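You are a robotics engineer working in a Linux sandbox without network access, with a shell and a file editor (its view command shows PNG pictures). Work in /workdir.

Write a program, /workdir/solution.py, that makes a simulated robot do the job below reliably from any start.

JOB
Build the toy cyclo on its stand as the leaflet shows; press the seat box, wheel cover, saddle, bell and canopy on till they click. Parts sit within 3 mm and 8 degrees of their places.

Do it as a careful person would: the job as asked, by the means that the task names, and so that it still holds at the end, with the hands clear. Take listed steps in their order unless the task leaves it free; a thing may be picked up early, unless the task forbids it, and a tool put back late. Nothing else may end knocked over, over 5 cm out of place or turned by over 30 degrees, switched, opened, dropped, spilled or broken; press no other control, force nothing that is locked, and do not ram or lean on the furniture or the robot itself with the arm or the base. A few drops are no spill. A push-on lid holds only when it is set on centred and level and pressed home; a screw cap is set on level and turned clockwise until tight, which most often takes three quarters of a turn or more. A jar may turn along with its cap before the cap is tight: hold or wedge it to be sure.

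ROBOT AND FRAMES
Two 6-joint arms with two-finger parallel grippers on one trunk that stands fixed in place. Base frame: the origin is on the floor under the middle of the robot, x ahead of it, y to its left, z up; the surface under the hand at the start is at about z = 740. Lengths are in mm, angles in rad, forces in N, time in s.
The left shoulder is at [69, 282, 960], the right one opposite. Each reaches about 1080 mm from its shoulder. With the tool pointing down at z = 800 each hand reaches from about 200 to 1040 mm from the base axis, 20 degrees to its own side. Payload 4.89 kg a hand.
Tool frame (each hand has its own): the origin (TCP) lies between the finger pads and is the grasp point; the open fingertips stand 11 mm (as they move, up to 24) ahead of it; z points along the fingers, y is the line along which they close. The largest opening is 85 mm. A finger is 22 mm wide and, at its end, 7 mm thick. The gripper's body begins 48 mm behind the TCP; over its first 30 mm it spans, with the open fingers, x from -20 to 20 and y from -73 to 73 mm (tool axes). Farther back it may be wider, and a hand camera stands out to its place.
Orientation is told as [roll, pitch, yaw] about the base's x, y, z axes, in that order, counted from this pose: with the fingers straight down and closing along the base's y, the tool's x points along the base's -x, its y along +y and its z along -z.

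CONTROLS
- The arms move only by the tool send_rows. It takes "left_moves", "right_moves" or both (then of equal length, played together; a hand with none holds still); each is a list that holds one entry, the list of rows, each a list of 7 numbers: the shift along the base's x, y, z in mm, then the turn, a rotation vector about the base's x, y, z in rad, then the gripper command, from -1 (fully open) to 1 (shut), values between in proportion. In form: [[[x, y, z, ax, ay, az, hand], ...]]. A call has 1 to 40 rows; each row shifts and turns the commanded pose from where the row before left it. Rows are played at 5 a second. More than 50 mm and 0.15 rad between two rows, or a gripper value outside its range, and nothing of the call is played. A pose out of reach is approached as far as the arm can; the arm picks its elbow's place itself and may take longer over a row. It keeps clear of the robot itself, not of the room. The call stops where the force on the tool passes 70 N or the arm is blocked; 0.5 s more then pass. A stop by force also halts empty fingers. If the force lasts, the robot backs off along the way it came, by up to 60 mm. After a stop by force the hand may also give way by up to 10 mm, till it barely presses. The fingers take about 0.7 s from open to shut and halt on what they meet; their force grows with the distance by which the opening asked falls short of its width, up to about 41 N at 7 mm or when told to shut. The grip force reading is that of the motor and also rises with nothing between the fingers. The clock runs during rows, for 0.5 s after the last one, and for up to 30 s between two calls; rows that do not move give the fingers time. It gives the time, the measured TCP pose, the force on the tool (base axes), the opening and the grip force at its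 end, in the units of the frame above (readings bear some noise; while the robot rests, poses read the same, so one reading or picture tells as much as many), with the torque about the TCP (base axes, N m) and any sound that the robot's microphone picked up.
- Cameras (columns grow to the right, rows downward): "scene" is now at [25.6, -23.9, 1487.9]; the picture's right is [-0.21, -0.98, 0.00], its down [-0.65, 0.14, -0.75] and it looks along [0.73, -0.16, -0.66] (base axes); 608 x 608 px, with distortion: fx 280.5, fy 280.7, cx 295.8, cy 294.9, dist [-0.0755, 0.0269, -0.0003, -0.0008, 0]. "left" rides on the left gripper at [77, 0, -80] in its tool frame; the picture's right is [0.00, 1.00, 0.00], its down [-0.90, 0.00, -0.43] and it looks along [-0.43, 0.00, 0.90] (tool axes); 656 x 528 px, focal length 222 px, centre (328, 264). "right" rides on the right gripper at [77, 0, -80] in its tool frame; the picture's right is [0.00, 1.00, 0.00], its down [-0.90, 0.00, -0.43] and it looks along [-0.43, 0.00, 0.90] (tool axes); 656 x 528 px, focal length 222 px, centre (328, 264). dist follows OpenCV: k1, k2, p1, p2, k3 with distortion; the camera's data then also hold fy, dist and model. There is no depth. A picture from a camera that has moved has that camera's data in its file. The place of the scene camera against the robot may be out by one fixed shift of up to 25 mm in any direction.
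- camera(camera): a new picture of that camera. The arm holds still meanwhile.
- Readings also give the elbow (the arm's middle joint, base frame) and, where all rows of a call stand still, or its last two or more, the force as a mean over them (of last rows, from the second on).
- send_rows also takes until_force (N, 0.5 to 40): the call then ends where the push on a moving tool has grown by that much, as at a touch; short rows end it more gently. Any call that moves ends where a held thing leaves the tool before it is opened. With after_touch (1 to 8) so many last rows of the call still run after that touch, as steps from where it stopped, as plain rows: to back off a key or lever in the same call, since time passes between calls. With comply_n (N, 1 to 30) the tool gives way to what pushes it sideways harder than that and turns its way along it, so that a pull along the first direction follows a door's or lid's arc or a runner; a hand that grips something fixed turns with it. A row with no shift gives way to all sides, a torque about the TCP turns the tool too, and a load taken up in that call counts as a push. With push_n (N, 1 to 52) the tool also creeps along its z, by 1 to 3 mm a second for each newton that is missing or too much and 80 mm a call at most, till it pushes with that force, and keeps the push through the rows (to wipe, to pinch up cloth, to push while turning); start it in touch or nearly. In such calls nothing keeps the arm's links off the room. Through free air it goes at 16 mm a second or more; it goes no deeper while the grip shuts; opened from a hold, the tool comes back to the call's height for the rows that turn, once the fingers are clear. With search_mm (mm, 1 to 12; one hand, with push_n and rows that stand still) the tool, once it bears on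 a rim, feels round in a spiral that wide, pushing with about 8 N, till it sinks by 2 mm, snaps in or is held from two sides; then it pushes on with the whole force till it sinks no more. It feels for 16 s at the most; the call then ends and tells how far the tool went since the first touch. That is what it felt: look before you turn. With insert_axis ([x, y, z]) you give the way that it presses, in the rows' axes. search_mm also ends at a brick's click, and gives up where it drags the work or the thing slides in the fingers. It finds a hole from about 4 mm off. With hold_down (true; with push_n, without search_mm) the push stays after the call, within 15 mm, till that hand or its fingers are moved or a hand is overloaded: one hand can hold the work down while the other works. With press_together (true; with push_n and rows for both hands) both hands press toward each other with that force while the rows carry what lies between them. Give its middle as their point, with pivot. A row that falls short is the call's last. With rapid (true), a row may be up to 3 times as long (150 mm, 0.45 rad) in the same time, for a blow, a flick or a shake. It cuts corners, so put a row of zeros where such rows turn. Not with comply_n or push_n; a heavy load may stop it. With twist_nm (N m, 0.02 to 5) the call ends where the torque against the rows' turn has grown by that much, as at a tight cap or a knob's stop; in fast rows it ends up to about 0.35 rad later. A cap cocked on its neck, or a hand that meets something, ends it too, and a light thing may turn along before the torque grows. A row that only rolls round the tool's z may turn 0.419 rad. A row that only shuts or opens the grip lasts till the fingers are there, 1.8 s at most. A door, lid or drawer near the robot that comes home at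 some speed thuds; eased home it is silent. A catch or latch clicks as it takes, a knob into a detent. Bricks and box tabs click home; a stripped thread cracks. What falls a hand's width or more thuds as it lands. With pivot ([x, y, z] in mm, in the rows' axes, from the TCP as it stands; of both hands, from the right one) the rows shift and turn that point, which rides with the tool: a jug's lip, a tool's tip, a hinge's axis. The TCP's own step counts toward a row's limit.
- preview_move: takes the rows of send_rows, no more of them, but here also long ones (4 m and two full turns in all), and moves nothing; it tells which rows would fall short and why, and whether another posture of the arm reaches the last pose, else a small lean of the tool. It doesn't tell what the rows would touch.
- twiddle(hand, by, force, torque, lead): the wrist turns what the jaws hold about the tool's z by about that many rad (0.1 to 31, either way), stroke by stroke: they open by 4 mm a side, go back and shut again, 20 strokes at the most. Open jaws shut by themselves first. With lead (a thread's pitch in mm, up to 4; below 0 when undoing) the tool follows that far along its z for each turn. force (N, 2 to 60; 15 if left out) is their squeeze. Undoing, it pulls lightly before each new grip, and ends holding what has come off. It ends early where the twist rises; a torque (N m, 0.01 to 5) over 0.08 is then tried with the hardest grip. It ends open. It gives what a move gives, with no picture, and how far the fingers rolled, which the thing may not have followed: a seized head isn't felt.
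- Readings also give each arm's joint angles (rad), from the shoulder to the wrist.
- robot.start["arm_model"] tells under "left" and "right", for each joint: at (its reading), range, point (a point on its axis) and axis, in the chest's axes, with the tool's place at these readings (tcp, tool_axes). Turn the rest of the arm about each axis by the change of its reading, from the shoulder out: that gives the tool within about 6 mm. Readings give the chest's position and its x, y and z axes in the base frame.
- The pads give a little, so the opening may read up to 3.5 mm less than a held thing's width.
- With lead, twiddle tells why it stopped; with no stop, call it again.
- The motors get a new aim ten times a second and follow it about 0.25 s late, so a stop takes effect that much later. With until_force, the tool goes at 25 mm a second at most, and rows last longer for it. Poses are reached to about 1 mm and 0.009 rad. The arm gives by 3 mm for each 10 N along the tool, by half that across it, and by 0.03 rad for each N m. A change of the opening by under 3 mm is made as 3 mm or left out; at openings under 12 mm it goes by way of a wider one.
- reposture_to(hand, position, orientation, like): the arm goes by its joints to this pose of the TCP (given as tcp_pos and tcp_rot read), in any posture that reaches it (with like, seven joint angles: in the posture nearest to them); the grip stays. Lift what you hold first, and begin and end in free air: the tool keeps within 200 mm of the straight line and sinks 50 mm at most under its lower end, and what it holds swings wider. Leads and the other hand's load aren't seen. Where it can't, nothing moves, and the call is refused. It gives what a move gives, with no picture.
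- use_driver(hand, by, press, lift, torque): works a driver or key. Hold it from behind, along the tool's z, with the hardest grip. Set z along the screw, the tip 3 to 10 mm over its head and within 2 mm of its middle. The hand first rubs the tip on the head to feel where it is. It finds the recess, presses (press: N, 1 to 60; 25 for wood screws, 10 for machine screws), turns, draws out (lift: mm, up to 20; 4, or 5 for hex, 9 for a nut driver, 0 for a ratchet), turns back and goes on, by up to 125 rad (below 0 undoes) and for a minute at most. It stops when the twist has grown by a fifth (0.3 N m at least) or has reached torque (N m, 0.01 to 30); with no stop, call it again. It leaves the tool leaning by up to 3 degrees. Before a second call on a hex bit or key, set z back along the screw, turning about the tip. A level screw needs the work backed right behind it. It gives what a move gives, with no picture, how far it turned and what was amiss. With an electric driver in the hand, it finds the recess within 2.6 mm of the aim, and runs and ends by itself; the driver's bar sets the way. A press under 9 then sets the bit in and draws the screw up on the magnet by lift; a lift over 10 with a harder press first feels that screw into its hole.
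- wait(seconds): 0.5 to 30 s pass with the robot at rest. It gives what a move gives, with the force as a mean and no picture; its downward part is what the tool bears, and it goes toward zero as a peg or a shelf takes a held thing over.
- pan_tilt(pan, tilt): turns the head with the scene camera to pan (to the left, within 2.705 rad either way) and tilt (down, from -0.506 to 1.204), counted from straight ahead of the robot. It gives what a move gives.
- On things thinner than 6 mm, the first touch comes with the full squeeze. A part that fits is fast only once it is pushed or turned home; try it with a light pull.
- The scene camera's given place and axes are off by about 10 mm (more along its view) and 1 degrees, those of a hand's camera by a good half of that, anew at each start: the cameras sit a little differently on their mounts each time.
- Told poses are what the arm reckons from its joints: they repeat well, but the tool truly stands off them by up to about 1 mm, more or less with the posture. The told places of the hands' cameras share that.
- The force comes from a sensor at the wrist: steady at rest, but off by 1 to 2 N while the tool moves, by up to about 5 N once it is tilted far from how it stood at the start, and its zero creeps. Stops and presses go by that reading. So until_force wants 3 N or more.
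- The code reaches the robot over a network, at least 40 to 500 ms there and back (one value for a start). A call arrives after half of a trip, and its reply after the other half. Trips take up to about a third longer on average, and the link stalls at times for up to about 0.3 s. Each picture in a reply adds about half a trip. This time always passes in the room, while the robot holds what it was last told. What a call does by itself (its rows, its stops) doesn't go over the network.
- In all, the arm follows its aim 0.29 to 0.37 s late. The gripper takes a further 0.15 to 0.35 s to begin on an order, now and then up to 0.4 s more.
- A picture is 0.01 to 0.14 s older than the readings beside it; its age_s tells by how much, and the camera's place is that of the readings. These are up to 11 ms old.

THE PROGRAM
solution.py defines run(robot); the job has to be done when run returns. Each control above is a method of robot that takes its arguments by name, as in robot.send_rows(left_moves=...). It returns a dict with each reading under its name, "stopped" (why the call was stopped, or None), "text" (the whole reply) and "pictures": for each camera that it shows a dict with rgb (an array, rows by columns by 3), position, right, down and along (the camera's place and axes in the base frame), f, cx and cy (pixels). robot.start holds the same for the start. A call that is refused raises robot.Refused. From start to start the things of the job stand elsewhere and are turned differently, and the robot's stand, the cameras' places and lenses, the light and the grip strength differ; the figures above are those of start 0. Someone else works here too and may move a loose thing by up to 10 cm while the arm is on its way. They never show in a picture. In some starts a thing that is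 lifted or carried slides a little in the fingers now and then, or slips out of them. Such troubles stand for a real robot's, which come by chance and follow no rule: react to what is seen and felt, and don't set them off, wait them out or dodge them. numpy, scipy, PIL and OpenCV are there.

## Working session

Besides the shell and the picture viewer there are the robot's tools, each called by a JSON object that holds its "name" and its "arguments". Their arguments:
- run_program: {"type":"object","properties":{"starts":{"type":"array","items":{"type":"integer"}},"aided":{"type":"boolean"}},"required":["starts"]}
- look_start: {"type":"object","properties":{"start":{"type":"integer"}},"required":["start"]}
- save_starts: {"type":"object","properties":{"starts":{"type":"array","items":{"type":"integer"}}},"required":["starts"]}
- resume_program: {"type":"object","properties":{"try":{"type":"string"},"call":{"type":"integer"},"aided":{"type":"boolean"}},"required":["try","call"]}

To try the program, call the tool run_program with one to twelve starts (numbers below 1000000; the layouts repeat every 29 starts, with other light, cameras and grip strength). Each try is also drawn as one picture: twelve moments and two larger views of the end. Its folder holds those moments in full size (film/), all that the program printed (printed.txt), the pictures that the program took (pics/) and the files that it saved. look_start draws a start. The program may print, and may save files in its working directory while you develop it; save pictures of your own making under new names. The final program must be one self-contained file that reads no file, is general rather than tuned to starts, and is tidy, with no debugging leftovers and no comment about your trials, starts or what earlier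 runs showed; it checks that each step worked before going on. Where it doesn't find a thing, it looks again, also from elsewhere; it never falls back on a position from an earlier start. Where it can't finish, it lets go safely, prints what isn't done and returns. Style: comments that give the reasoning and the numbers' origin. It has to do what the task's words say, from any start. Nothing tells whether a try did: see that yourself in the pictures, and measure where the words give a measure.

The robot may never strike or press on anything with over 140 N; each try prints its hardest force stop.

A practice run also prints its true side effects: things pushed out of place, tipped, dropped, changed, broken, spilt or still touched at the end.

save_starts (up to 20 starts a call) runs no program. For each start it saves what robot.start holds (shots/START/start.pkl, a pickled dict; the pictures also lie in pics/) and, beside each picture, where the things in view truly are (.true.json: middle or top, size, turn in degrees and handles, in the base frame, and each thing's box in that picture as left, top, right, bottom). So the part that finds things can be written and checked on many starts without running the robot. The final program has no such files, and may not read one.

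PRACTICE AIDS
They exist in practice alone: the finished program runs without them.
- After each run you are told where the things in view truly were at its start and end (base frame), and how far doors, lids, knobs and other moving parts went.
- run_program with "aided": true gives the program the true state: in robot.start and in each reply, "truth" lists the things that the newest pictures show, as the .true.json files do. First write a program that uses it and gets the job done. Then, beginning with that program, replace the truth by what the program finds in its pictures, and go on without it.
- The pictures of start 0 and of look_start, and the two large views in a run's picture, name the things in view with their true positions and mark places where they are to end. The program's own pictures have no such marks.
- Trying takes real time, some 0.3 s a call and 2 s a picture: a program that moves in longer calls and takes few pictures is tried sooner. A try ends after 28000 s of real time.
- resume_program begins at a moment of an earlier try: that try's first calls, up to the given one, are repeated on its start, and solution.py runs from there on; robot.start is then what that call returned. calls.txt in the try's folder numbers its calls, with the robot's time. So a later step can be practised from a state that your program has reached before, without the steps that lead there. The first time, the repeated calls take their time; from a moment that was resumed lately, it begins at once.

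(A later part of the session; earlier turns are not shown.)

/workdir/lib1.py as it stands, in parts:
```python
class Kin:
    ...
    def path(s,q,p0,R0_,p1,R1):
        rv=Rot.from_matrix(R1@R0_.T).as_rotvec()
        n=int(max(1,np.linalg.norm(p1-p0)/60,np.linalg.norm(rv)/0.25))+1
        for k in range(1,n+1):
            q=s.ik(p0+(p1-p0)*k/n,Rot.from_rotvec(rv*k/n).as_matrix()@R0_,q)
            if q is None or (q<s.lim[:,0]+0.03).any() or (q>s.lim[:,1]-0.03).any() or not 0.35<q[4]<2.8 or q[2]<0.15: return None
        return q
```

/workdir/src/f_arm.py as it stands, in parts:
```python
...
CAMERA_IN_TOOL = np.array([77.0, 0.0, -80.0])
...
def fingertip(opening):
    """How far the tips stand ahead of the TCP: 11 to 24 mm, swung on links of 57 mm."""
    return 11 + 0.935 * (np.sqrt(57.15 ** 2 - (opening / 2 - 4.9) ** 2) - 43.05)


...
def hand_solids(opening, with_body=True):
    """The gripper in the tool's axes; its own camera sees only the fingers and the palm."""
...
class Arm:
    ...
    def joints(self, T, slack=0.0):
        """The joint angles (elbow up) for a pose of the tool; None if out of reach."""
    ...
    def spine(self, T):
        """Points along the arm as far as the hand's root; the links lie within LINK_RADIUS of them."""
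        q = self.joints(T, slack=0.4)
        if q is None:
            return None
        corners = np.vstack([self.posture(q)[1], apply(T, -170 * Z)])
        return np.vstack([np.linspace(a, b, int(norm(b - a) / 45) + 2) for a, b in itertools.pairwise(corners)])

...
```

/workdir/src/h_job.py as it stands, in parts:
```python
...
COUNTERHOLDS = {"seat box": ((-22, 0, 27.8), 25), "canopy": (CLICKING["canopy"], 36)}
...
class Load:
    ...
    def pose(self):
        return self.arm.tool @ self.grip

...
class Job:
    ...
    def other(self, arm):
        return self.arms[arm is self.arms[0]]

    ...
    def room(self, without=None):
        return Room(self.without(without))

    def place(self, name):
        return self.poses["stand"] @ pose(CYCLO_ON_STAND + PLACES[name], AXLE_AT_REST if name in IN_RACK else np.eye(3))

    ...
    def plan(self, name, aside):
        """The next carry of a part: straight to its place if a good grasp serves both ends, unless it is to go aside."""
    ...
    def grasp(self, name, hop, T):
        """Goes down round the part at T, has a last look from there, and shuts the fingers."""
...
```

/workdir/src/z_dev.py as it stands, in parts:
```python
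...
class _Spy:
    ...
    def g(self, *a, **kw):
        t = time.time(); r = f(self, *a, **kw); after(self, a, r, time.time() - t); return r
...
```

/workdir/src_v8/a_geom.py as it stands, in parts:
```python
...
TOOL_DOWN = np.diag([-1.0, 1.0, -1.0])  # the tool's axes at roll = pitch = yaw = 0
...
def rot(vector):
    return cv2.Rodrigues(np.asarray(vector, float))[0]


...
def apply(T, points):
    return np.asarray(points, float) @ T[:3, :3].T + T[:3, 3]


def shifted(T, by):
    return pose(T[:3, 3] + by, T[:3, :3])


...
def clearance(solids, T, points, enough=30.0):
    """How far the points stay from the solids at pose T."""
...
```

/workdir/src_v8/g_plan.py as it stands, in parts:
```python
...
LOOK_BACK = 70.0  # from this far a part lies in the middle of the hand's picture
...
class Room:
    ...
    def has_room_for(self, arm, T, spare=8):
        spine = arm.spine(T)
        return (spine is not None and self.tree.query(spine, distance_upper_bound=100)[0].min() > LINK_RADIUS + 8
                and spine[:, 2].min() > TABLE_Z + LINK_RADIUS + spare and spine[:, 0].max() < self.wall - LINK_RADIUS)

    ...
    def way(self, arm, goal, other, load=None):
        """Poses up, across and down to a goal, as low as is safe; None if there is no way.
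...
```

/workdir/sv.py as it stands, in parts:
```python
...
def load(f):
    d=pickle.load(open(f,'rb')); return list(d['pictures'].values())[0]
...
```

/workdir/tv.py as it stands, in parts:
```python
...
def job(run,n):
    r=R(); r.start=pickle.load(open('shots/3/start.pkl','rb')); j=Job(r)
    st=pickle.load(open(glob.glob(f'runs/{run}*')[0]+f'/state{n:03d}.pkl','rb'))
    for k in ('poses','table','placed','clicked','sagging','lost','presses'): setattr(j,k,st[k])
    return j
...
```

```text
start 113: the program did not end by itself; ended at 26 s after 18 calls; force stops 0; side effects: none; picture: runs/043_start113/film.png
truly, at the start (base frame, mm): cyclo frame middle [641.0, 241.0, 753.0], turned -9.0 degrees; front wheel pair middle [765.0, 374.0, 786.0], turned -90.0 degrees; pedal crank middle [575.0, 376.0, 786.0], turned -90.0 degrees; single wheel middle [660.0, 376.0, 786.0], turned -90.0 degrees; footrest middle [838.0, 5.0, 760.0], turned -75.0 degrees; handlebar middle [803.0, -299.0, 784.0], turned -105.0 degrees; seat pad middle [768.0, -109.0, 748.0], turned 42.0 degrees; backrest middle [624.0, -288.0, 784.0], turned 167.0 degrees; seat box middle [431.0, -273.0, 759.0], turned 107.0 degrees; wheel cover middle [580.0, -404.0, 761.0], turned -52.0 degrees; saddle middle [710.0, -257.0, 753.0], turned 161.0 degrees; bell middle [427.0, -183.0, 748.0], turned 172.0 degrees; canopy middle [756.0, 89.0, 749.0], turned -9.0 degrees
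truly, at the end (base frame, mm): cyclo frame middle [641.0, 241.0, 753.0], turned -9.0 degrees; front wheel pair middle [765.0, 374.0, 786.0], turned -90.0 degrees; pedal crank middle [575.0, 376.0, 786.0], turned -90.0 degrees; single wheel middle [660.0, 376.0, 786.0], turned -90.0 degrees; footrest middle [838.0, 5.0, 760.0], turned -75.0 degrees; handlebar middle [803.0, -299.0, 784.0], turned -105.0 degrees; seat pad middle [768.0, -109.0, 748.0], turned 42.0 degrees; backrest middle [624.0, -288.0, 784.0], turned 167.0 degrees; seat box middle [431.0, -273.0, 759.0], turned 107.0 degrees; wheel cover middle [580.0, -404.0, 761.0], turned -52.0 degrees; saddle middle [710.0, -257.0, 753.0], turned 161.0 degrees; bell middle [427.0, -183.0, 748.0], turned 172.0 degrees; canopy middle [756.0, 89.0, 749.0], turned -9.0 degrees

start 114: the program ran to its end; ended at 967 s after 379 calls; force stops 0; side effects: none; picture: runs/043_start114/film.png
truly, at the start (base frame, mm): cyclo frame middle [694.0, 205.0, 753.0], turned -3.0 degrees; front wheel pair middle [765.0, 324.0, 786.0], turned -90.0 degrees; pedal crank middle [575.0, 326.0, 786.0], turned -90.0 degrees; single wheel middle [660.0, 326.0, 786.0], turned -90.0 degrees; footrest middle [499.0, -117.0, 760.0], turned 22.0 degrees; handlebar middle [650.0, -335.0, 784.0], turned -116.0 degrees; seat pad middle [800.0, -158.0, 748.0], turned -102.0 degrees; backrest middle [429.0, -154.0, 784.0], turned -168.0 degrees; seat box middle [540.0, -425.0, 759.0], turned -143.0 degrees; wheel cover middle [844.0, -297.0, 761.0], turned -66.0 degrees; saddle middle [519.0, -233.0, 753.0], turned 86.0 degrees; bell middle [622.0, -279.0, 748.0], turned 108.0 degrees; canopy middle [469.0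, 56.0, 749.0], turned -11.0 degrees
truly, at the end (base frame, mm): cyclo frame middle [620.0, -44.0, 797.0], turned -90.0 degrees; front wheel pair middle [620.0, 33.0, 795.0], turned 90.0 degrees; pedal crank middle [620.0, -73.0, 795.0], turned -90.0 degrees; single wheel middle [619.0, -163.0, 795.0], turned -91.0 degrees; footrest middle [620.0, 93.0, 820.0], turned -90.0 degrees; handlebar middle [620.0, -30.0, 844.0], turned 90.0 degrees; seat pad middle [620.0, 38.0, 836.0], turned 180.0 degrees; backrest middle [620.0, 6.0, 872.0], turned -91.0 degrees; seat box middle [620.0, 30.0, 819.0], turned -90.0 degrees; wheel cover middle [619.0, -163.0, 821.0], turned 90.0 degrees; saddle middle [620.0, -71.0, 834.0], turned -90.0 degrees; bell middle [620.0, -30.0, 888.0], turned -24.0 degrees; canopy middle [621.0, 37.0, 918.0], turned -91.0 degrees
/29 tilt 0/0 cost 0.9 at [765. 324.] (0.6s)
   HEARD 58 thud 
   STOP 58 stopped in row 15 (left hand): the held thing left the tool; the commanded pose is now the measured  [763.9 324.2 820.4] [  0.3 -15.  -90.3]
front wheel pair: stopped in row 15 (left hand): the held thing left the tool; the commanded pose is now the measured one
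   [67] find front wheel pair (3 views, 2t, 2s) area 0.58 edges 0.80/669 [730.7 197.9 779.8] [-0.  -0.  89.9] mid [731. 198. 780.] {'centre': [731.0, 198.0, 780.0], 'yaw': -90.0, 'tilt': 19}
[67] front wheel pair: left FINAL w=9.3 open 29/29 tilt 15/0 cost 1.4 at [731. 198.] (0.1s)
[87] pedal crank: left FINAL w=36 open 56/56 tilt 0/0 cost 2.9 at [575. 325.] (1.6s)
[105] single wheel: left FINAL w=9.3 open 29/29 tilt 1/0 cost 1.7 at [660. 325.] (0.5s)
   [116] SLID [-0.05 -0.2   4.99] [ 0.15 -0.08 -0.1 ] shift [-0.72 -0.25  0.19] sup 0.53/10 0.73/18 0.53/10 0.68/18 0.35/-3 0.38/-2 of 77
   [119] grip [-0.11 -0.15  0.03] [-0.08 -0.04 -0.33] shift [-0.78 -0.16 -0.04] sup 0.43/2 0.38/-1 0.44/3 0.42/1 0.19/-13 0.17/-11 of 71
[124] seat box: right FINAL w=67.6 open 85/82 tilt 0/0 cost 1.5 at [ 540. -424.] (0.1s)
   [144] seat seat box [ 0.1  -0.12  1.18] [-0.25  0.38  0.04] sup 0.44/119
   HEARD 152 snap 22
[153] wheel cover: right FINAL w=46.8 open 67/67 tilt 0/0 cost 1.0 at [ 843. -297.] (0.1s)
   HEARD 192 snap 30
[194] footrest: right FINAL w=53.6 open 74/74 tilt 0/0 cost 1.5 at [ 503. -115.] (0.1s)
[214] saddle: right via [ 506.6 -348.4  740. ] [ 0.  0. 45.] w=10 open 30/30 tilt 37/53 cost 10.5 at [ 486. -228.] (0.3s)
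   [223] SIDESTEP [-3.   5.2  0. ] (0.0s)
[233] saddle: right FINAL w=43.2 open 63/63 tilt 0/0 cost 0.9 at [ 507. -348.] (0.0s)
   HEARD 259 snap 16
[260] seat pad: right FINAL w=49.6 open 70/64 tilt 0/0 cost 1.4 at [ 800. -158.] (0.3s)
   [276] touch 4 N at [-0.33  0.01  7.97]
[280] handlebar: right FINAL w=19.8 open 40/40 tilt 0/0 cost 2.1 at [ 650. -335.] (0.4s)
[301] bell: right FINAL w=17.9 open 38/38 tilt 0/0 cost 1.5 at [ 622. -279.] (3.8s)
   HEARD 326 snap 12
[327] backrest: right FINAL w=53.8 open 74/74 tilt 0/0 cost 0.9 at [ 427. -155.] (0.1s)
[346] canopy: left FINAL w=53.8 open 74/74 tilt 0/0 cost 1.4 at [469.  56.] (0.1s)
   HEARD 366 snap, pop 22
   HEARD 367 snap 30
   [372] seat canopy [ 0.11  0.76 -0.78] [-0.35  0.02 -1.14] sup 0.92/426
   [376] seat canopy [-0.31  0.78 -0.91] [-0.44  0.09 -0.47] sup 0.93/311
The cyclo is built.
calls 379 sim 967s real 1060s off: ['canopy [1.5 0.1 0.4] tilt 0']
```

```bash
cd /workdir; for s in 104 107 108 113; do echo == $s; cat runs/043_start$s/printed.txt; ls runs/043_start$s; done | head -80; dmesg 2>/dev/null | tail -20; free -m; nproc
```

```text
== 104
calls.txt
film
film.png
look004.pkl
look006.pkl
look008.pkl
look010.pkl
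look012.pkl
look014.pkl
look016.pkl
look018.pkl
pics
printed.txt
solution.py
track.txt
== 107
calls.txt
film
film.png
look004.pkl
look006.pkl
look008.pkl
look010.pkl
look012.pkl
look014.pkl
look016.pkl
look018.pkl
pics
printed.txt
solution.py
track.txt
== 108
calls.txt
film
film.png
look004.pkl
look006.pkl
look008.pkl
look010.pkl
look012.pkl
look014.pkl
look016.pkl
look018.pkl
pics
printed.txt
solution.py
track.txt
== 113
calls.txt
film
film.png
look004.pkl
look006.pkl
look008.pkl
look010.pkl
look012.pkl
look014.pkl
look016.pkl
look018.pkl
pics
printed.txt
solution.py
track.txt
               total        used        free      shared  buff/cache   available
Mem:            3984         343        3600          13         266        3640
Swap:              0           0           0
2
```

```bash
cd /workdir && head -30 runs/043_start110/printed.txt | cut -c1-200; tail -25 runs/043_start112/track.txt; ls -la --time-style=full-iso runs/043_*/look002.pkl runs/043_*/look00[34].pkl runs/043_*/printed.txt 2>/dev/null | awk '{print $7,$9}'
```

```text
   mounts ['[ -1.1  -4.7 -11. ] [-0.6  0.1  0.4]', '[-1.8 -2.6  0.4] [-0.3  0.  -0.1]'] stand [619.6 121.9 740.2] [  0.  -0. -90.]
[28] frame: left FINAL w=21.8 open 36/42 tilt 0/0 cost 1.5 at [478. 179.] (0.2s)
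[47] front wheel pair: left FINAL w=9.3 open 29/29 tilt 0/0 cost 0.9 at [765. 374.] (0.2s)
   [59] grip [-0.16 -0.22 -0.09] [-0.07 -0.06  0.01] shift [0.26 0.08 0.85] sup 0.41/-13 0.41/-11 0.42/-8 0.43/-4 0.43/-3 of 388
   [62] grip [ 0.02  0.32 -0.1 ] [-0.13 -0.01 -0.06] shift [-0.03 -0.05  0.52] sup 0.36/-27 0.38/-23 0.38/-23 0.39/-19 0.37/-24 0.38/-23 of 391
   [64] grip [ 0.19 -0.08 -0.02] [ 0.08  0.01 -0.17] shift [ 0.21 -0.07  0.66] sup 0.38/-23 0.38/-24 0.37/-26 0.39/-19 0.39/-19 0.39/-19 of 388
   [69] seat front wheel pair [-0.59 -0.13 -1.6 ] [-1.71  0.01  0.68] sup 0.53/301
[69] pedal crank: left FINAL w=36 open 56/56 tilt 0/0 cost 2.8 at [575. 375.] (1.2s)
[87] single wheel: left FINAL w=9.3 open 29/29 tilt 0/0 cost 1.6 at [660. 375.] (0.3s)
   [102] grip [-0.24  0.17 -0.06] [ 0.17 -0.09  0.44] shift [0.01 0.19 0.47] sup 0.44/2 0.44/2 0.43/2 0.42/1 0.24/-10 0.20/-7 of 64
   [104] grip [ 0.25 -0.1   0.27] [-0.1   0.09 -0.1 ] shift [0.1  0.14 0.28] sup 0.44/3 0.46/4 0.46/4 0.45/3 0.25/-8 0.27/-8 of 67
   [109] seat single wheel [-0.06 -0.39 -0.33] [ 1.36 -0.08  0.43] sup 0.42/133
[109] seat box: right FINAL w=67.6 open 85/82 tilt 0/0 cost 1.6 at [ 466. -376.] (0.3s)
   [127] touch 4 N at [0.34 0.25 0.58]
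   HEARD 137 snap 16
[138] wheel cover: right FINAL w=46.8 open 67/67 tilt 0/0 cost 1.0 at [ 497. -142.] (0.1s)
   [159] touch 4 N at [-0.12  0.49  6.02]
   HEARD 177 snap 30
[179] footrest: left FINAL w=53.6 open 74/74 tilt 0/0 cost 1.5 at [764. -98.] (0.2s)
[199] saddle: left via [430.   77.2 740. ] [ 0.  0. 90.] w=43.2 open 63/63 tilt 45/45 cost 7.4 at [ 459. -262.] (1.0s)
saddle: no free way for the left arm
[200] saddle: left via [430.   77.2 740. ] [ 0.  0. 90.] w=43.2 open 63/63 tilt 45/45 cost 7.4 at [ 459. -262.] (0.9s)
saddle: no free way for the left arm
[200] saddle: left via [430.   77.2 740. ] [ 0.  0. 90.] w=43.2 open 63/63 tilt 45/45 cost 7.4 at [ 459. -262.] (0.9s)
saddle: no free way for the left arm
[200] saddle: left via [430.   77.2 740. ] [ 0.  0. 90.] w=43.2 open 63/63 tilt 45/45 cost 7.4 at [ 459. -262.] (0.9s)
saddle: no free way for the left arm
[200] saddle: left via [430.   77.2 740. ] [ 0.  0. 90.] w=43.2 open 63/63 tilt 45/45 cost 7.4 at [ 459. -262.] (0.9s)
saddle: no free way for the left arm
[200] saddle: left via [430.   77.2 740. ] [ 0.  0. 90.] w=43.2 open 63/63 tilt 45/45 cost 7.4 at [ 459. -262.] (0.9s)
175 left 0 0 0.0 0.0 0.0 400.5 489.8 1479.7 -0.4 0.1 -0.8 0.0
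176 left 0 0 0.0 0.0 60.0 400.3 490.2 1504.9 -0.5 -0.1 -0.7 0.0
177 left 0 0 0.0 0.0 0.0 400.2 490.2 1504.7 -0.4 0.2 -0.7 0.0
178 left 0 0 0.0 0.0 60.0 400.2 490.2 1504.7 -0.5 0.1 -0.5 0.0
179 left 0 0 0.0 0.0 0.0 400.2 490.2 1504.7 -0.6 0.4 -0.6 0.0
180 left 0 0 0.0 0.0 60.0 400.0 490.1 1505.2 -0.4 -0.1 -0.3 0.0
181 left 0 0 0.0 0.0 0.0 400.0 490.1 1505.1 -0.5 0.2 -0.5 0.0
182 left 0 0 0.0 0.0 60.0 399.9 490.2 1505.7 -0.2 -0.1 -0.4 0.0
183 left 0 0 0.0 0.0 0.0 399.8 490.2 1505.6 -0.6 0.1 -0.2 0.0
184 left 0 0 0.0 0.0 60.0 399.8 490.1 1505.6 -0.4 -0.2 -0.4 0.0
185 left 0 0 0.0 0.0 0.0 399.8 490.1 1505.6 -0.9 -0.1 -0.5 0.0
186 left 0 0 0.0 0.0 60.0 398.7 490.2 1506.2 -0.8 0.0 -0.7 0.0
187 left 0 0 0.0 0.0 0.0 398.8 490.2 1506.2 -0.5 0.5 -0.5 0.0
188 left 0 0 0.0 0.0 60.0 398.6 489.2 1507.0 -0.3 0.0 -0.9 0.0
189 left 0 0 0.0 0.0 0.0 398.4 489.7 1507.0 -0.4 -0.1 -0.5 0.0
190 left 0 0 0.0 0.0 60.0 398.4 489.7 1507.0 -0.5 -0.2 -0.7 0.0
191 left 0 0 0.0 0.0 0.0 398.4 489.7 1507.0 -0.4 0.1 -0.3 0.0
192 left 0 0 0.0 0.0 60.0 398.4 489.7 1507.0 -0.1 0.0 -0.4 0.0
193 left 0 0 0.0 0.0 0.0 398.4 489.7 1507.0 -0.4 -0.5 -0.4 0.0
194 left 0 0 0.0 0.0 60.0 398.4 489.9 1507.8 -0.9 0.0 -0.6 0.0
195 left 0 0 0.0 0.0 0.0 398.3 489.8 1507.8 -0.8 -0.2 -0.3 0.0
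196 left 0 0 0.0 0.0 60.0 397.9 489.6 1508.1 -0.9 -0.3 -0.3 0.0
197 left 0 0 0.0 0.0 0.0 397.9 489.5 1508.3 -0.6 0.1 -0.4 0.0
198 left 0 0 0.0 0.0 60.0 397.9 489.5 1508.3 -0.4 0.0 -0.3 0.0
199 right 0 0 -318.7 -381.3 145.6 400.4 -489.0 1060.0 0.2 0.2 0.4 67.0
04:52:41.755902707 runs/043_start103/look004.pkl
05:10:27.598144494 runs/043_start103/printed.txt
04:52:40.597273428 runs/043_start104/look004.pkl
04:52:34.906007067 runs/043_start104/printed.txt
04:53:14.043375520 runs/043_start105/look004.pkl
05:10:16.054144007 runs/043_start105/printed.txt
04:52:59.102100271 runs/043_start106/look004.pkl
05:10:49.394145414 runs/043_start106/printed.txt
04:53:00.579281660 runs/043_start107/look004.pkl
04:52:54.537045388 runs/043_start107/printed.txt
04:52:42.674557964 runs/043_start108/look004.pkl
04:52:36.850099332 runs/043_start108/printed.txt
04:53:18.889216616 runs/043_start109/look004.pkl
05:09:53.966922601 runs/043_start109/printed.txt
04:53:19.259177091 runs/043_start110/look004.pkl
05:03:21.550842773 runs/043_start110/printed.txt
04:53:16.622012135 runs/043_start111/look004.pkl
05:08:20.579152745 runs/043_start111/printed.txt
04:53:00.279378136 runs/043_start112/look004.pkl
05:02:59.454125592 runs/043_start112/printed.txt
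04:52:54.379607376 runs/043_start113/look004.pkl
04:52:48.534099825 runs/043_start113/printed.txt
04:52:42.300486916 runs/043_start114/look004.pkl
05:10:16.618328522 runs/043_start114/printed.txt
```

```bash
cd /workdir && grep -v " left 0 0 0.0 0.0 \(60\|0\).0" runs/043_start112/track.txt | tail -8; sed -n '/^15[5-9] /p;/^16[0-3] /p' runs/043_start112/track.txt; ls runs/043_start112/state* | tail -22 | head -5; tail -4 runs/043_start110/track.txt; python3 - <<'E'
import pickle
d=pickle.load(open('/workdir/runs/043_start112/look160.pkl','rb')) if __import__('os').path.exists('/workdir/runs/043_start112/look160.pkl') else None
import glob
f=sorted(glob.glob('/workdir/runs/043_start112/look*.pkl'))[-1]; d=pickle.load(open(f,'rb')); print(f,d['side'],d['tool'].round(2))
E
```

```text
151 right 0 0 44.691 34.343 -22.659 719.8 -112.1 902.6 -0.4 -0.4 0.0 46.6
153 right 0 0 -1.038 2.138 0.746 718.6 -109.7 903.1 -0.2 -0.4 0.0 46.6
154 right 0 0 0.162 -0.262 -45.754 718.9 -109.7 857.5 0.2 -0.2 0.4 46.6
156 right 0 0 0.206 0.786 -0.634 719.1 -109.9 856.6 0.3 -0.1 0.1 46.6
157 right 0 0 0.006 0.986 -11.934 719.0 -108.7 845.0 -0.4 -0.5 0.8 46.6
158 right 0 0 0.0 0.0 0.0 719.0 -108.7 845.0 -0.4 0.0 0.7 67.0
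159 right 0 0 0.014 -0.0 70.0 718.7 -108.7 914.4 0.1 -0.2 -0.3 67.0
199 right 0 0 -318.7 -381.3 145.6 400.4 -489.0 1060.0 0.2 0.2 0.4 67.0
156 right 0 0 0.206 0.786 -0.634 719.1 -109.9 856.6 0.3 -0.1 0.1 46.6
157 right 0 0 0.006 0.986 -11.934 719.0 -108.7 845.0 -0.4 -0.5 0.8 46.6
158 right 0 0 0.0 0.0 0.0 719.0 -108.7 845.0 -0.4 0.0 0.7 67.0
159 right 0 0 0.014 -0.0 70.0 718.7 -108.7 914.4 0.1 -0.2 -0.3 67.0
161 left 0 0 0.0 0.0 0.0 400.6 489.9 1059.8 -0.6 -0.8 0.0 0.0
162 left 0 0 0.0 0.0 60.0 400.5 489.9 1120.2 -0.5 0.4 -0.5 0.0
163 left 0 0 0.0 0.0 0.0 400.5 489.9 1120.2 -0.4 -0.1 -0.4 0.0
runs/043_start112/state106.pkl
runs/043_start112/state127.pkl
runs/043_start112/state135.pkl
runs/043_start112/state160.pkl
runs/043_start112/state162.pkl
197 left 0 0 0.0 0.0 0.0 619.5 138.1 825.2 -1.6 -0.1 -0.4 73.7
198 left 0 0 -0.022 0.0 70.0 619.8 138.2 894.6 -1.1 1.2 -0.5 73.7
200 left 0 0 0.0 0.0 0.0 619.8 138.2 894.6 -1.0 1.0 -0.6 63.5
201 left 0 0 -219.8 351.8 165.4 399.4 489.5 1059.8 -0.2 0.3 -0.5 63.5
/workdir/runs/043_start112/look160.pkl right [[ 1.000e-02  1.000e+00  0.000e+00  7.187e+02]
 [ 1.000e+00 -1.000e-02 -0.000e+00 -1.087e+02]
 [-0.000e+00  0.000e+00 -1.000e+00  9.144e+02]
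 [ 0.000e+00  0.000e+00  0.000e+00  1.000e+00]]
```

```bash
cd /workdir && cat > t38.py <<'E'
from tv import *
def why(room, arm, goal, other, load=None):
    hand, start = hand_solids(round(arm.opening)), arm.tool
    beside = cKDTree(np.vstack([other.spine(other.tool), apply(other.tool, [CAMERA_IN_TOOL, -60 * Z, 0 * Z])]))
    def rep(T):
        sp=arm.spine(T)
        if sp is None: return 'nospine'
        outer = np.vstack([sp, apply(T, [CAMERA_IN_TOOL, -60 * Z, 0 * Z])])
        return f"{T[:3,3].round()} clr {np.round(room.clearance(hand,T))} room {room.has_room_for(arm,T)} other {beside.query(outer)[0].min():.0f}"
    print('goal',rep(goal), arm.joints(goal))
    for up in (30,60,100,150,200,250): 
        T=shifted(goal,up*Z); print('  up',up,rep(T),arm.joints(T,0.03) is not None)
j=job('043_start112',160); L,R_=j.arms
L.tool=pose((400,490,1060),TOOL_DOWN); L.opening=0; R_.tool=pickle.load(open('runs/043_start112/look160.pkl','rb'))['tool']
name='seat box'; point=COUNTERHOLDS[name][0]
axes = [j.poses["stand"][:3, :3] @ rot(yaw * Z) @ TOOL_DOWN for yaw in (np.pi / 2, -np.pi / 2)]
tool = pose(apply(j.place(name), point) + fingertip(0) * Z, min(axes, key=lambda a: a[0, 0]))
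why(j.room(),L,shifted(tool,25*Z),R_)
print(j.room().way(L,shifted(tool,25*Z),R_) is not None)
print('---110')
j=job('043_start110',200); L,R_=j.arms
R_.tool=pose((400,-490,1060),TOOL_DOWN); L.tool=pose((619.8,138.2,894.6),TOOL_DOWN); L.opening=63
hop=j.plan('saddle',False); g=shifted(hop.start.part@hop.grasp.tool,LOOK_BACK*hop.start.out); print(g.round(2))
why(j.room(),L,g,R_)
E
python3 t38.py
```

```text
goal [719. 102. 877.] clr [ 15. 113.] room True other 144 [0.27 0.68 1.34 2.02 1.57 0.27]
  up 30 [719. 102. 907.] clr [ 30. 143.] room True other 136 True
  up 60 [719. 102. 937.] clr [ 30. 173.] room True other 134 True
  up 100 [719. 102. 977.] clr [ 30. 213.] room True other 135 True
  up 150 [ 719.  102. 1027.] clr [ 30. 263.] room True other 137 True
  up 200 [ 719.  102. 1077.] clr [ 30. 313.] room True other 157 True
  up 250 [ 719.  102. 1127.] clr [ 30. 363.] room True other 188 True
False
---110
[[   0.67    0.21    0.71  386.05]
 [   0.28   -0.96    0.02 -258.95]
 [   0.69    0.19   -0.7   839.24]
 [   0.      0.      0.      1.  ]]
goal [ 386. -259.  839.] clr [30. 72.] room True other 99 [ 1.16  0.83  1.51  2.71  2.29 -1.83]
  up 30 [ 386. -259.  869.] clr [ 30. 102.] room True other 107 True
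  up 60 [ 386. -259.  899.] clr [ 30. 132.] room True other 110 True
  up 100 [ 386. -259.  939.] clr [ 30. 172.] room True other 118 True
  up 150 [ 386. -259.  989.] clr [ 30. 222.] room True other 128 True
  up 200 [ 386. -259. 1039.] clr [ 30. 272.] room True other 138 True
  up 250 [ 386. -259. 1089.] clr [ 30. 322.] room True other 148 True
```

```bash
cd /workdir && cat cov.py; sed -n 120,232p src/a_geom.py
```

```text
# cov.py mode seeds... : planning coverage. modes: nominal (layouts), drop (random falls), move
from tv import *
L=pickle.load(open('layouts.pkl','rb')); START=pickle.load(open('shots/3/start.pkl','rb'))
def E(p,e): return pose(p,Rotation.from_euler('xyz',e,degrees=True).as_matrix())
def layout(s):
    te=dict(L[s%29]); P=truth_poses(te); w=P['single wheel'][:2,3]
    P['stand']=yawpose(round((w[0]-60)/50)*50+20,round((w[1]-275)/50)*50+22,740,-90)
    t=te['saddle']; T=E((0,0,0),(90,-10,t['yaw'])); T=shifted(T,np.r_[t['centre'][:2],0]-apply(T,SHAPES['saddle'].middle)); P['saddle']=shifted(T,(740-apply(T,SHAPES['saddle'].corners)[:,2].min())*Z)
    y=P['stand'][1,3]-130; P.pop('leaflet',None); pts=np.vstack([apply(T,SHAPES[n].corners) for n,T in P.items()])
    P['leaflet']=yawpose(max(pts[abs(pts[:,1]-y)<215,0].max()+25,P['stand'][0,3]+250),y,740,180)
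    r=R(); r.start=START; j=Job(r); j.poses=P; j.table=ConvexHull(j.room().points[:,:2]).equations
    return j
tl=lambda s,h: round(np.degrees(np.arccos(min(1,-(s.part @ h.grasp.tool)[2, 2]))))
def patch(n,g):
    sh=SHAPES[n]; p=apply(inv(g.tool),sh.skin); nn=sh.skin_normal@g.tool[:3,:3]; tip=fingertip(g.width)
    on=(abs(p[:,0])<11)&(p[:,2]<tip)&(p[:,2]>tip-38)
    return min(sh.skin_area[on&(k*nn[:,1]>0.85)&(k*p[:,1]>g.width/2-1.2)].sum() for k in (1,-1))
def finish(j,m,early=True):
    out=[]
    for _ in range(8):
        t=time.time(); e=early and j.hemmed_in(); n=e or m; T=j.poses[n]
        try: h=j.plan(n,bool(e))
        except Trouble: j.poses[n]=T; return out+[f'FAIL {n}'],False
        out.append(f"{n[:8]} {h.arm.side[0]}{' ASIDE' if e else '' if h.final else ' VIA'} w{h.grasp.width:.0f} t{tl(h.start,h)}/{tl(h.end,h)} a{patch(n,h.grasp):.0f} c{h.cost:.1f} {time.time()-t:.0f}s")
        j.poses[n]=T=h.end.part
        rest=max(resting_poses(n),key=lambda r:max(r[2,:3]@(T@q)[2,:3] for q in SAME_AFTER[n]))
        if not h.final and n not in IN_RACK and max(rest[2,:3]@(T@q)[2,:3] for q in SAME_AFTER[n])<0.99:
            if T[2,2]>0.5: rest=resting_poses(n)[0]
            out[-1]=out[-1].replace('VIA','VIA-LEAN'); U=pose(axes=swing_onto(T[:3,:3]@rest[2,:3],Z)@T[:3,:3]); U=shifted(U,apply(T,SHAPES[n].middle)-apply(U,SHAPES[n].middle))
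            j.poses[n]=shifted(U,(740-apply(U,SHAPES[n].corners)[:,2].min())*Z)
        if h.final: j.placed.append(m); return out,True
    return out+['LOOP'],False
def dropped(seed,upright=False,part=None):
    g=np.random.default_rng(seed); j=layout(seed); names=list(PLACES); k=names.index(part) if part else int(g.integers(len(names))); m=names[k]
    for n in names[:k]: j.poses[n]=j.place(n); j.placed.append(n)
    a,b=apply(j.poses[m],SHAPES[m].middle),apply(j.place(m),SHAPES[m].middle); known=j.without(m); rests=resting_poses(m)
    if m in IN_RACK: rests=rests[1:] if m=='single wheel' else rests
    for _ in range(500):
        T=E((0,0,0),(0,0,g.uniform(0,360)))@rests[0 if upright else g.integers(len(rests))]
        c=a+(b-a)*(0 if upright else g.uniform(0,1)**2)+g.normal(0,40,3); T=shifted(T,c*(1,1,0))
        for up in (0,)+(() if upright else (12.1,)):
            U=shifted(T,up*Z); pts=apply(U,SHAPES[m].points)
            if up and not (SHAPES['stand'].solids[0].depth(apply(inv(known['stand']),[np.r_[c[:2],746]]))[0]<-3): continue
            if min(clearance(SHAPES[n].solids,V,pts) for n,V in known.items())>(8 if upright else 0.05) and pts[:,0].max()<apply(known['leaflet'],SHAPES['leaflet'].corners)[:,0].min():
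                j.poses[m]=U; return j,m
    return None,m
if __name__=='__main__':
    mode=sys.argv[1]; seeds=eval(sys.argv[2]); seeds=range(*seeds) if type(seeds) is tuple else seeds
    for s in seeds:
        if mode=='nominal':
            j=layout(s); rep=[]
            for m in PLACES:
                out,ok=finish(j,m)
                rep+=[o for o in out if not ok or len(out)>1 and m!='saddle' or float(o.split(' c')[-1].split()[0])>(2.5 if 'VIA' not in o else 8)]
                if not ok: j.poses[m]=j.place(m); j.placed.append(m)
            print(s,' | '.join(rep),flush=True)
        else:
            j,m=dropped(s,mode=='move',os.environ.get('P'))
            if j is None: continue
            T=j.poses[m]; out,ok=finish(j,m,False)
            print(s,'ok ' if ok else 'BAD',m,T[2,:3].round(1),'z%.0f'%(apply(T,SHAPES[m].corners)[:,2].min()-740),' | '.join(o[len(m[:8]):] for o in out),flush=True)
    angle = (np.arange(sides) + 0.5) * 2 * np.pi / sides
    return np.c_[u + radius * np.cos(angle), v + radius * np.sin(angle)]


def rod(axis, u, v, radius, start, end, paint, bevel=0.4, sides=16):
    return prism(circle(u, v, radius, sides), axis, start, end, paint, bevel)


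class Shape:
    """Solids with sample points along their edges and over their skin."""

    def __init__(self, solids, step=1.5):
        self.solids = solids
        self.corners = np.vstack([s.corners for s in solids])
        self.low, self.high = self.corners.min(0), self.corners.max(0)
        self.middle = (self.low + self.high) / 2
        self.radius = norm(self.corners - self.middle).max()
        self.weight_at = np.average([s.middle for s in solids], 0, [ConvexHull(s.corners).volume for s in solids])
        self.lows = np.array([s.low for s in solids])
        self.highs = np.array([s.high for s in solids])
        self._sample_edges(step)
        self._sample_skin(2 * step)
        self.points = np.vstack([self.skin, self.edge_point[::2]])

    def depth(self, points):
        return np.min([s.depth(points) for s in self.solids], axis=0)

    def _sample_edges(self, step):
        rows, first = [], 0
        for s in self.solids:
            length = norm(s.corners[s.edges[:, 0]] - s.corners[s.edges[:, 1]])
            for (a, b, f, g), size in zip(s.edges, length):
                count = max(1, round(size / step))
                rows += [(first + a, first + b, (k + 0.5) / count, size / count, s.bevel,
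                          *s.normals[f], *s.normals[g]) for k in range(count)]
            first += len(s.corners)
        rows = np.array(rows)
        a, b = self.corners[rows[:, 0].astype(int)], self.corners[rows[:, 1].astype(int)]
        points = a + rows[:, 2:3] * (b - a)
        keep = self.depth(points) > -0.05
        rows = rows[keep]
        self.edge_point, self.edge_way = points[keep], unit(b - a)[keep]
        self.edge_length, self.edge_bevel = rows[:, 3], rows[:, 4]
        self.edge_face_a, self.edge_face_b = rows[:, 5:8], rows[:, 8:11]

    def _sample_skin(self, step):
        """Points spread evenly by area, without those buried in another solid."""
        rows = []
        for s in self.solids:
            face, tri = zip(*[(k, (f[0], f[m], f[m + 1]))
                              for k, f in enumerate(s.faces) for m in range(1, len(f) - 1)])
            a, b, c = s.corners[np.array(tri).T]
            area = np.cumsum(norm(np.cross(b - a, c - a)) / 2)
            count = max(6, round(area[-1] / step ** 2))
            k = np.arange(count) + 0.5
            pick = np.searchsorted(area, k / count * area[-1])
            u, v = k * 0.754878 % 1, k * 0.569840 % 1  # the R2 low-discrepancy sequence
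            u, v = np.where(u + v > 1, 1 - u, u), np.where(u + v > 1, 1 - v, v)
            points = a[pick] + u[:, None] * (b - a)[pick] + v[:, None] * (c - a)[pick]
            rows.append(np.c_[points, s.normals[np.array(face)[pick]],
                              np.full(count, area[-1] / count), np.full(count, PAINT[s.paint])])
        rows = np.vstack(rows)
        rows = rows[self.depth(rows[:, :3] + 0.05 * rows[:, 3:6]) > 0]
        self.skin, self.skin_normal = rows[:, :3], rows[:, 3:6]
        self.skin_area, self.skin_paint = rows[:, 6], rows[:, 7].astype(int)


def within(points, low, high):
    x, y, z = points.T
    return points[(x > low[0]) & (x < high[0]) & (y > low[1]) & (y < high[1]) & (z > low[2]) & (z < high[2])]


def clearance(solids, T, points, enough=30.0):
    """How far the points stay from the solids at pose T."""
    local, least = np.asfortranarray(apply(inv(T), points)), enough  # by columns, they are sifted much faster
    for s in solids:
        near = within(local, s.low - least, s.high + least)
        if len(near):
            least = min(least, s.depth(near).min())
    return least


def cast(eye, rays, bodies):
    """The first hit of unit rays on (shape, pose) bodies: distance, body, paint and normal."""
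    count = len(rays)
    far, owner = np.full(count, np.inf), np.full(count, -1)
    paint, normal = np.full(count, PAINT["table"]), np.zeros((count, 3))
    for index, (shape, T) in enumerate(bodies):
        origin = apply(inv(T), eye)
        to_middle = shape.middle - origin
        local = rays @ T[:3, :3]
        near = np.flatnonzero(to_middle @ to_middle - (local @ to_middle) ** 2 < shape.radius ** 2)
        if not len(near):
            continue
        local = np.where(np.abs(local[near]) < 1e-9, 1e-9, local[near])
        enter, leave = np.full((len(shape.solids), len(near)), 0.0), np.inf
        for axis in range(3):  # the solids' bounding boxes sort out most rays
            t0 = np.outer(shape.lows[:, axis] - origin[axis], 1 / local[:, axis])
            t1 = np.outer(shape.highs[:, axis] - origin[axis], 1 / local[:, axis])
            enter, leave = np.maximum(enter, np.minimum(t0, t1)), np.minimum(leave, np.maximum(t0, t1))
        for s, through in zip(shape.solids, enter <= leave):
            k = np.flatnonzero(through)
            if not len(k):
                continue
            slope = local[k] @ s.normals.T
            t = (s.offsets - s.normals @ origin) / np.where(np.abs(slope) < 1e-9, 1e-9, slope)
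            entries = np.where(slope <= -1e-9, t, -np.inf)
            face, t_in = entries.argmax(1), entries.max(1)
            hit = (t_in > 0) & (t_in <= np.where(slope > -1e-9, t, np.inf).min(1)) & (t_in < far[near[k]])
            k = near[k[hit]]
            far[k], owner[k], paint[k] = t_in[hit], index, PAINT[s.paint]
            normal[k] = s.normals[face[hit]] @ T[:3, :3].T
    return far, owner, paint, normal
```

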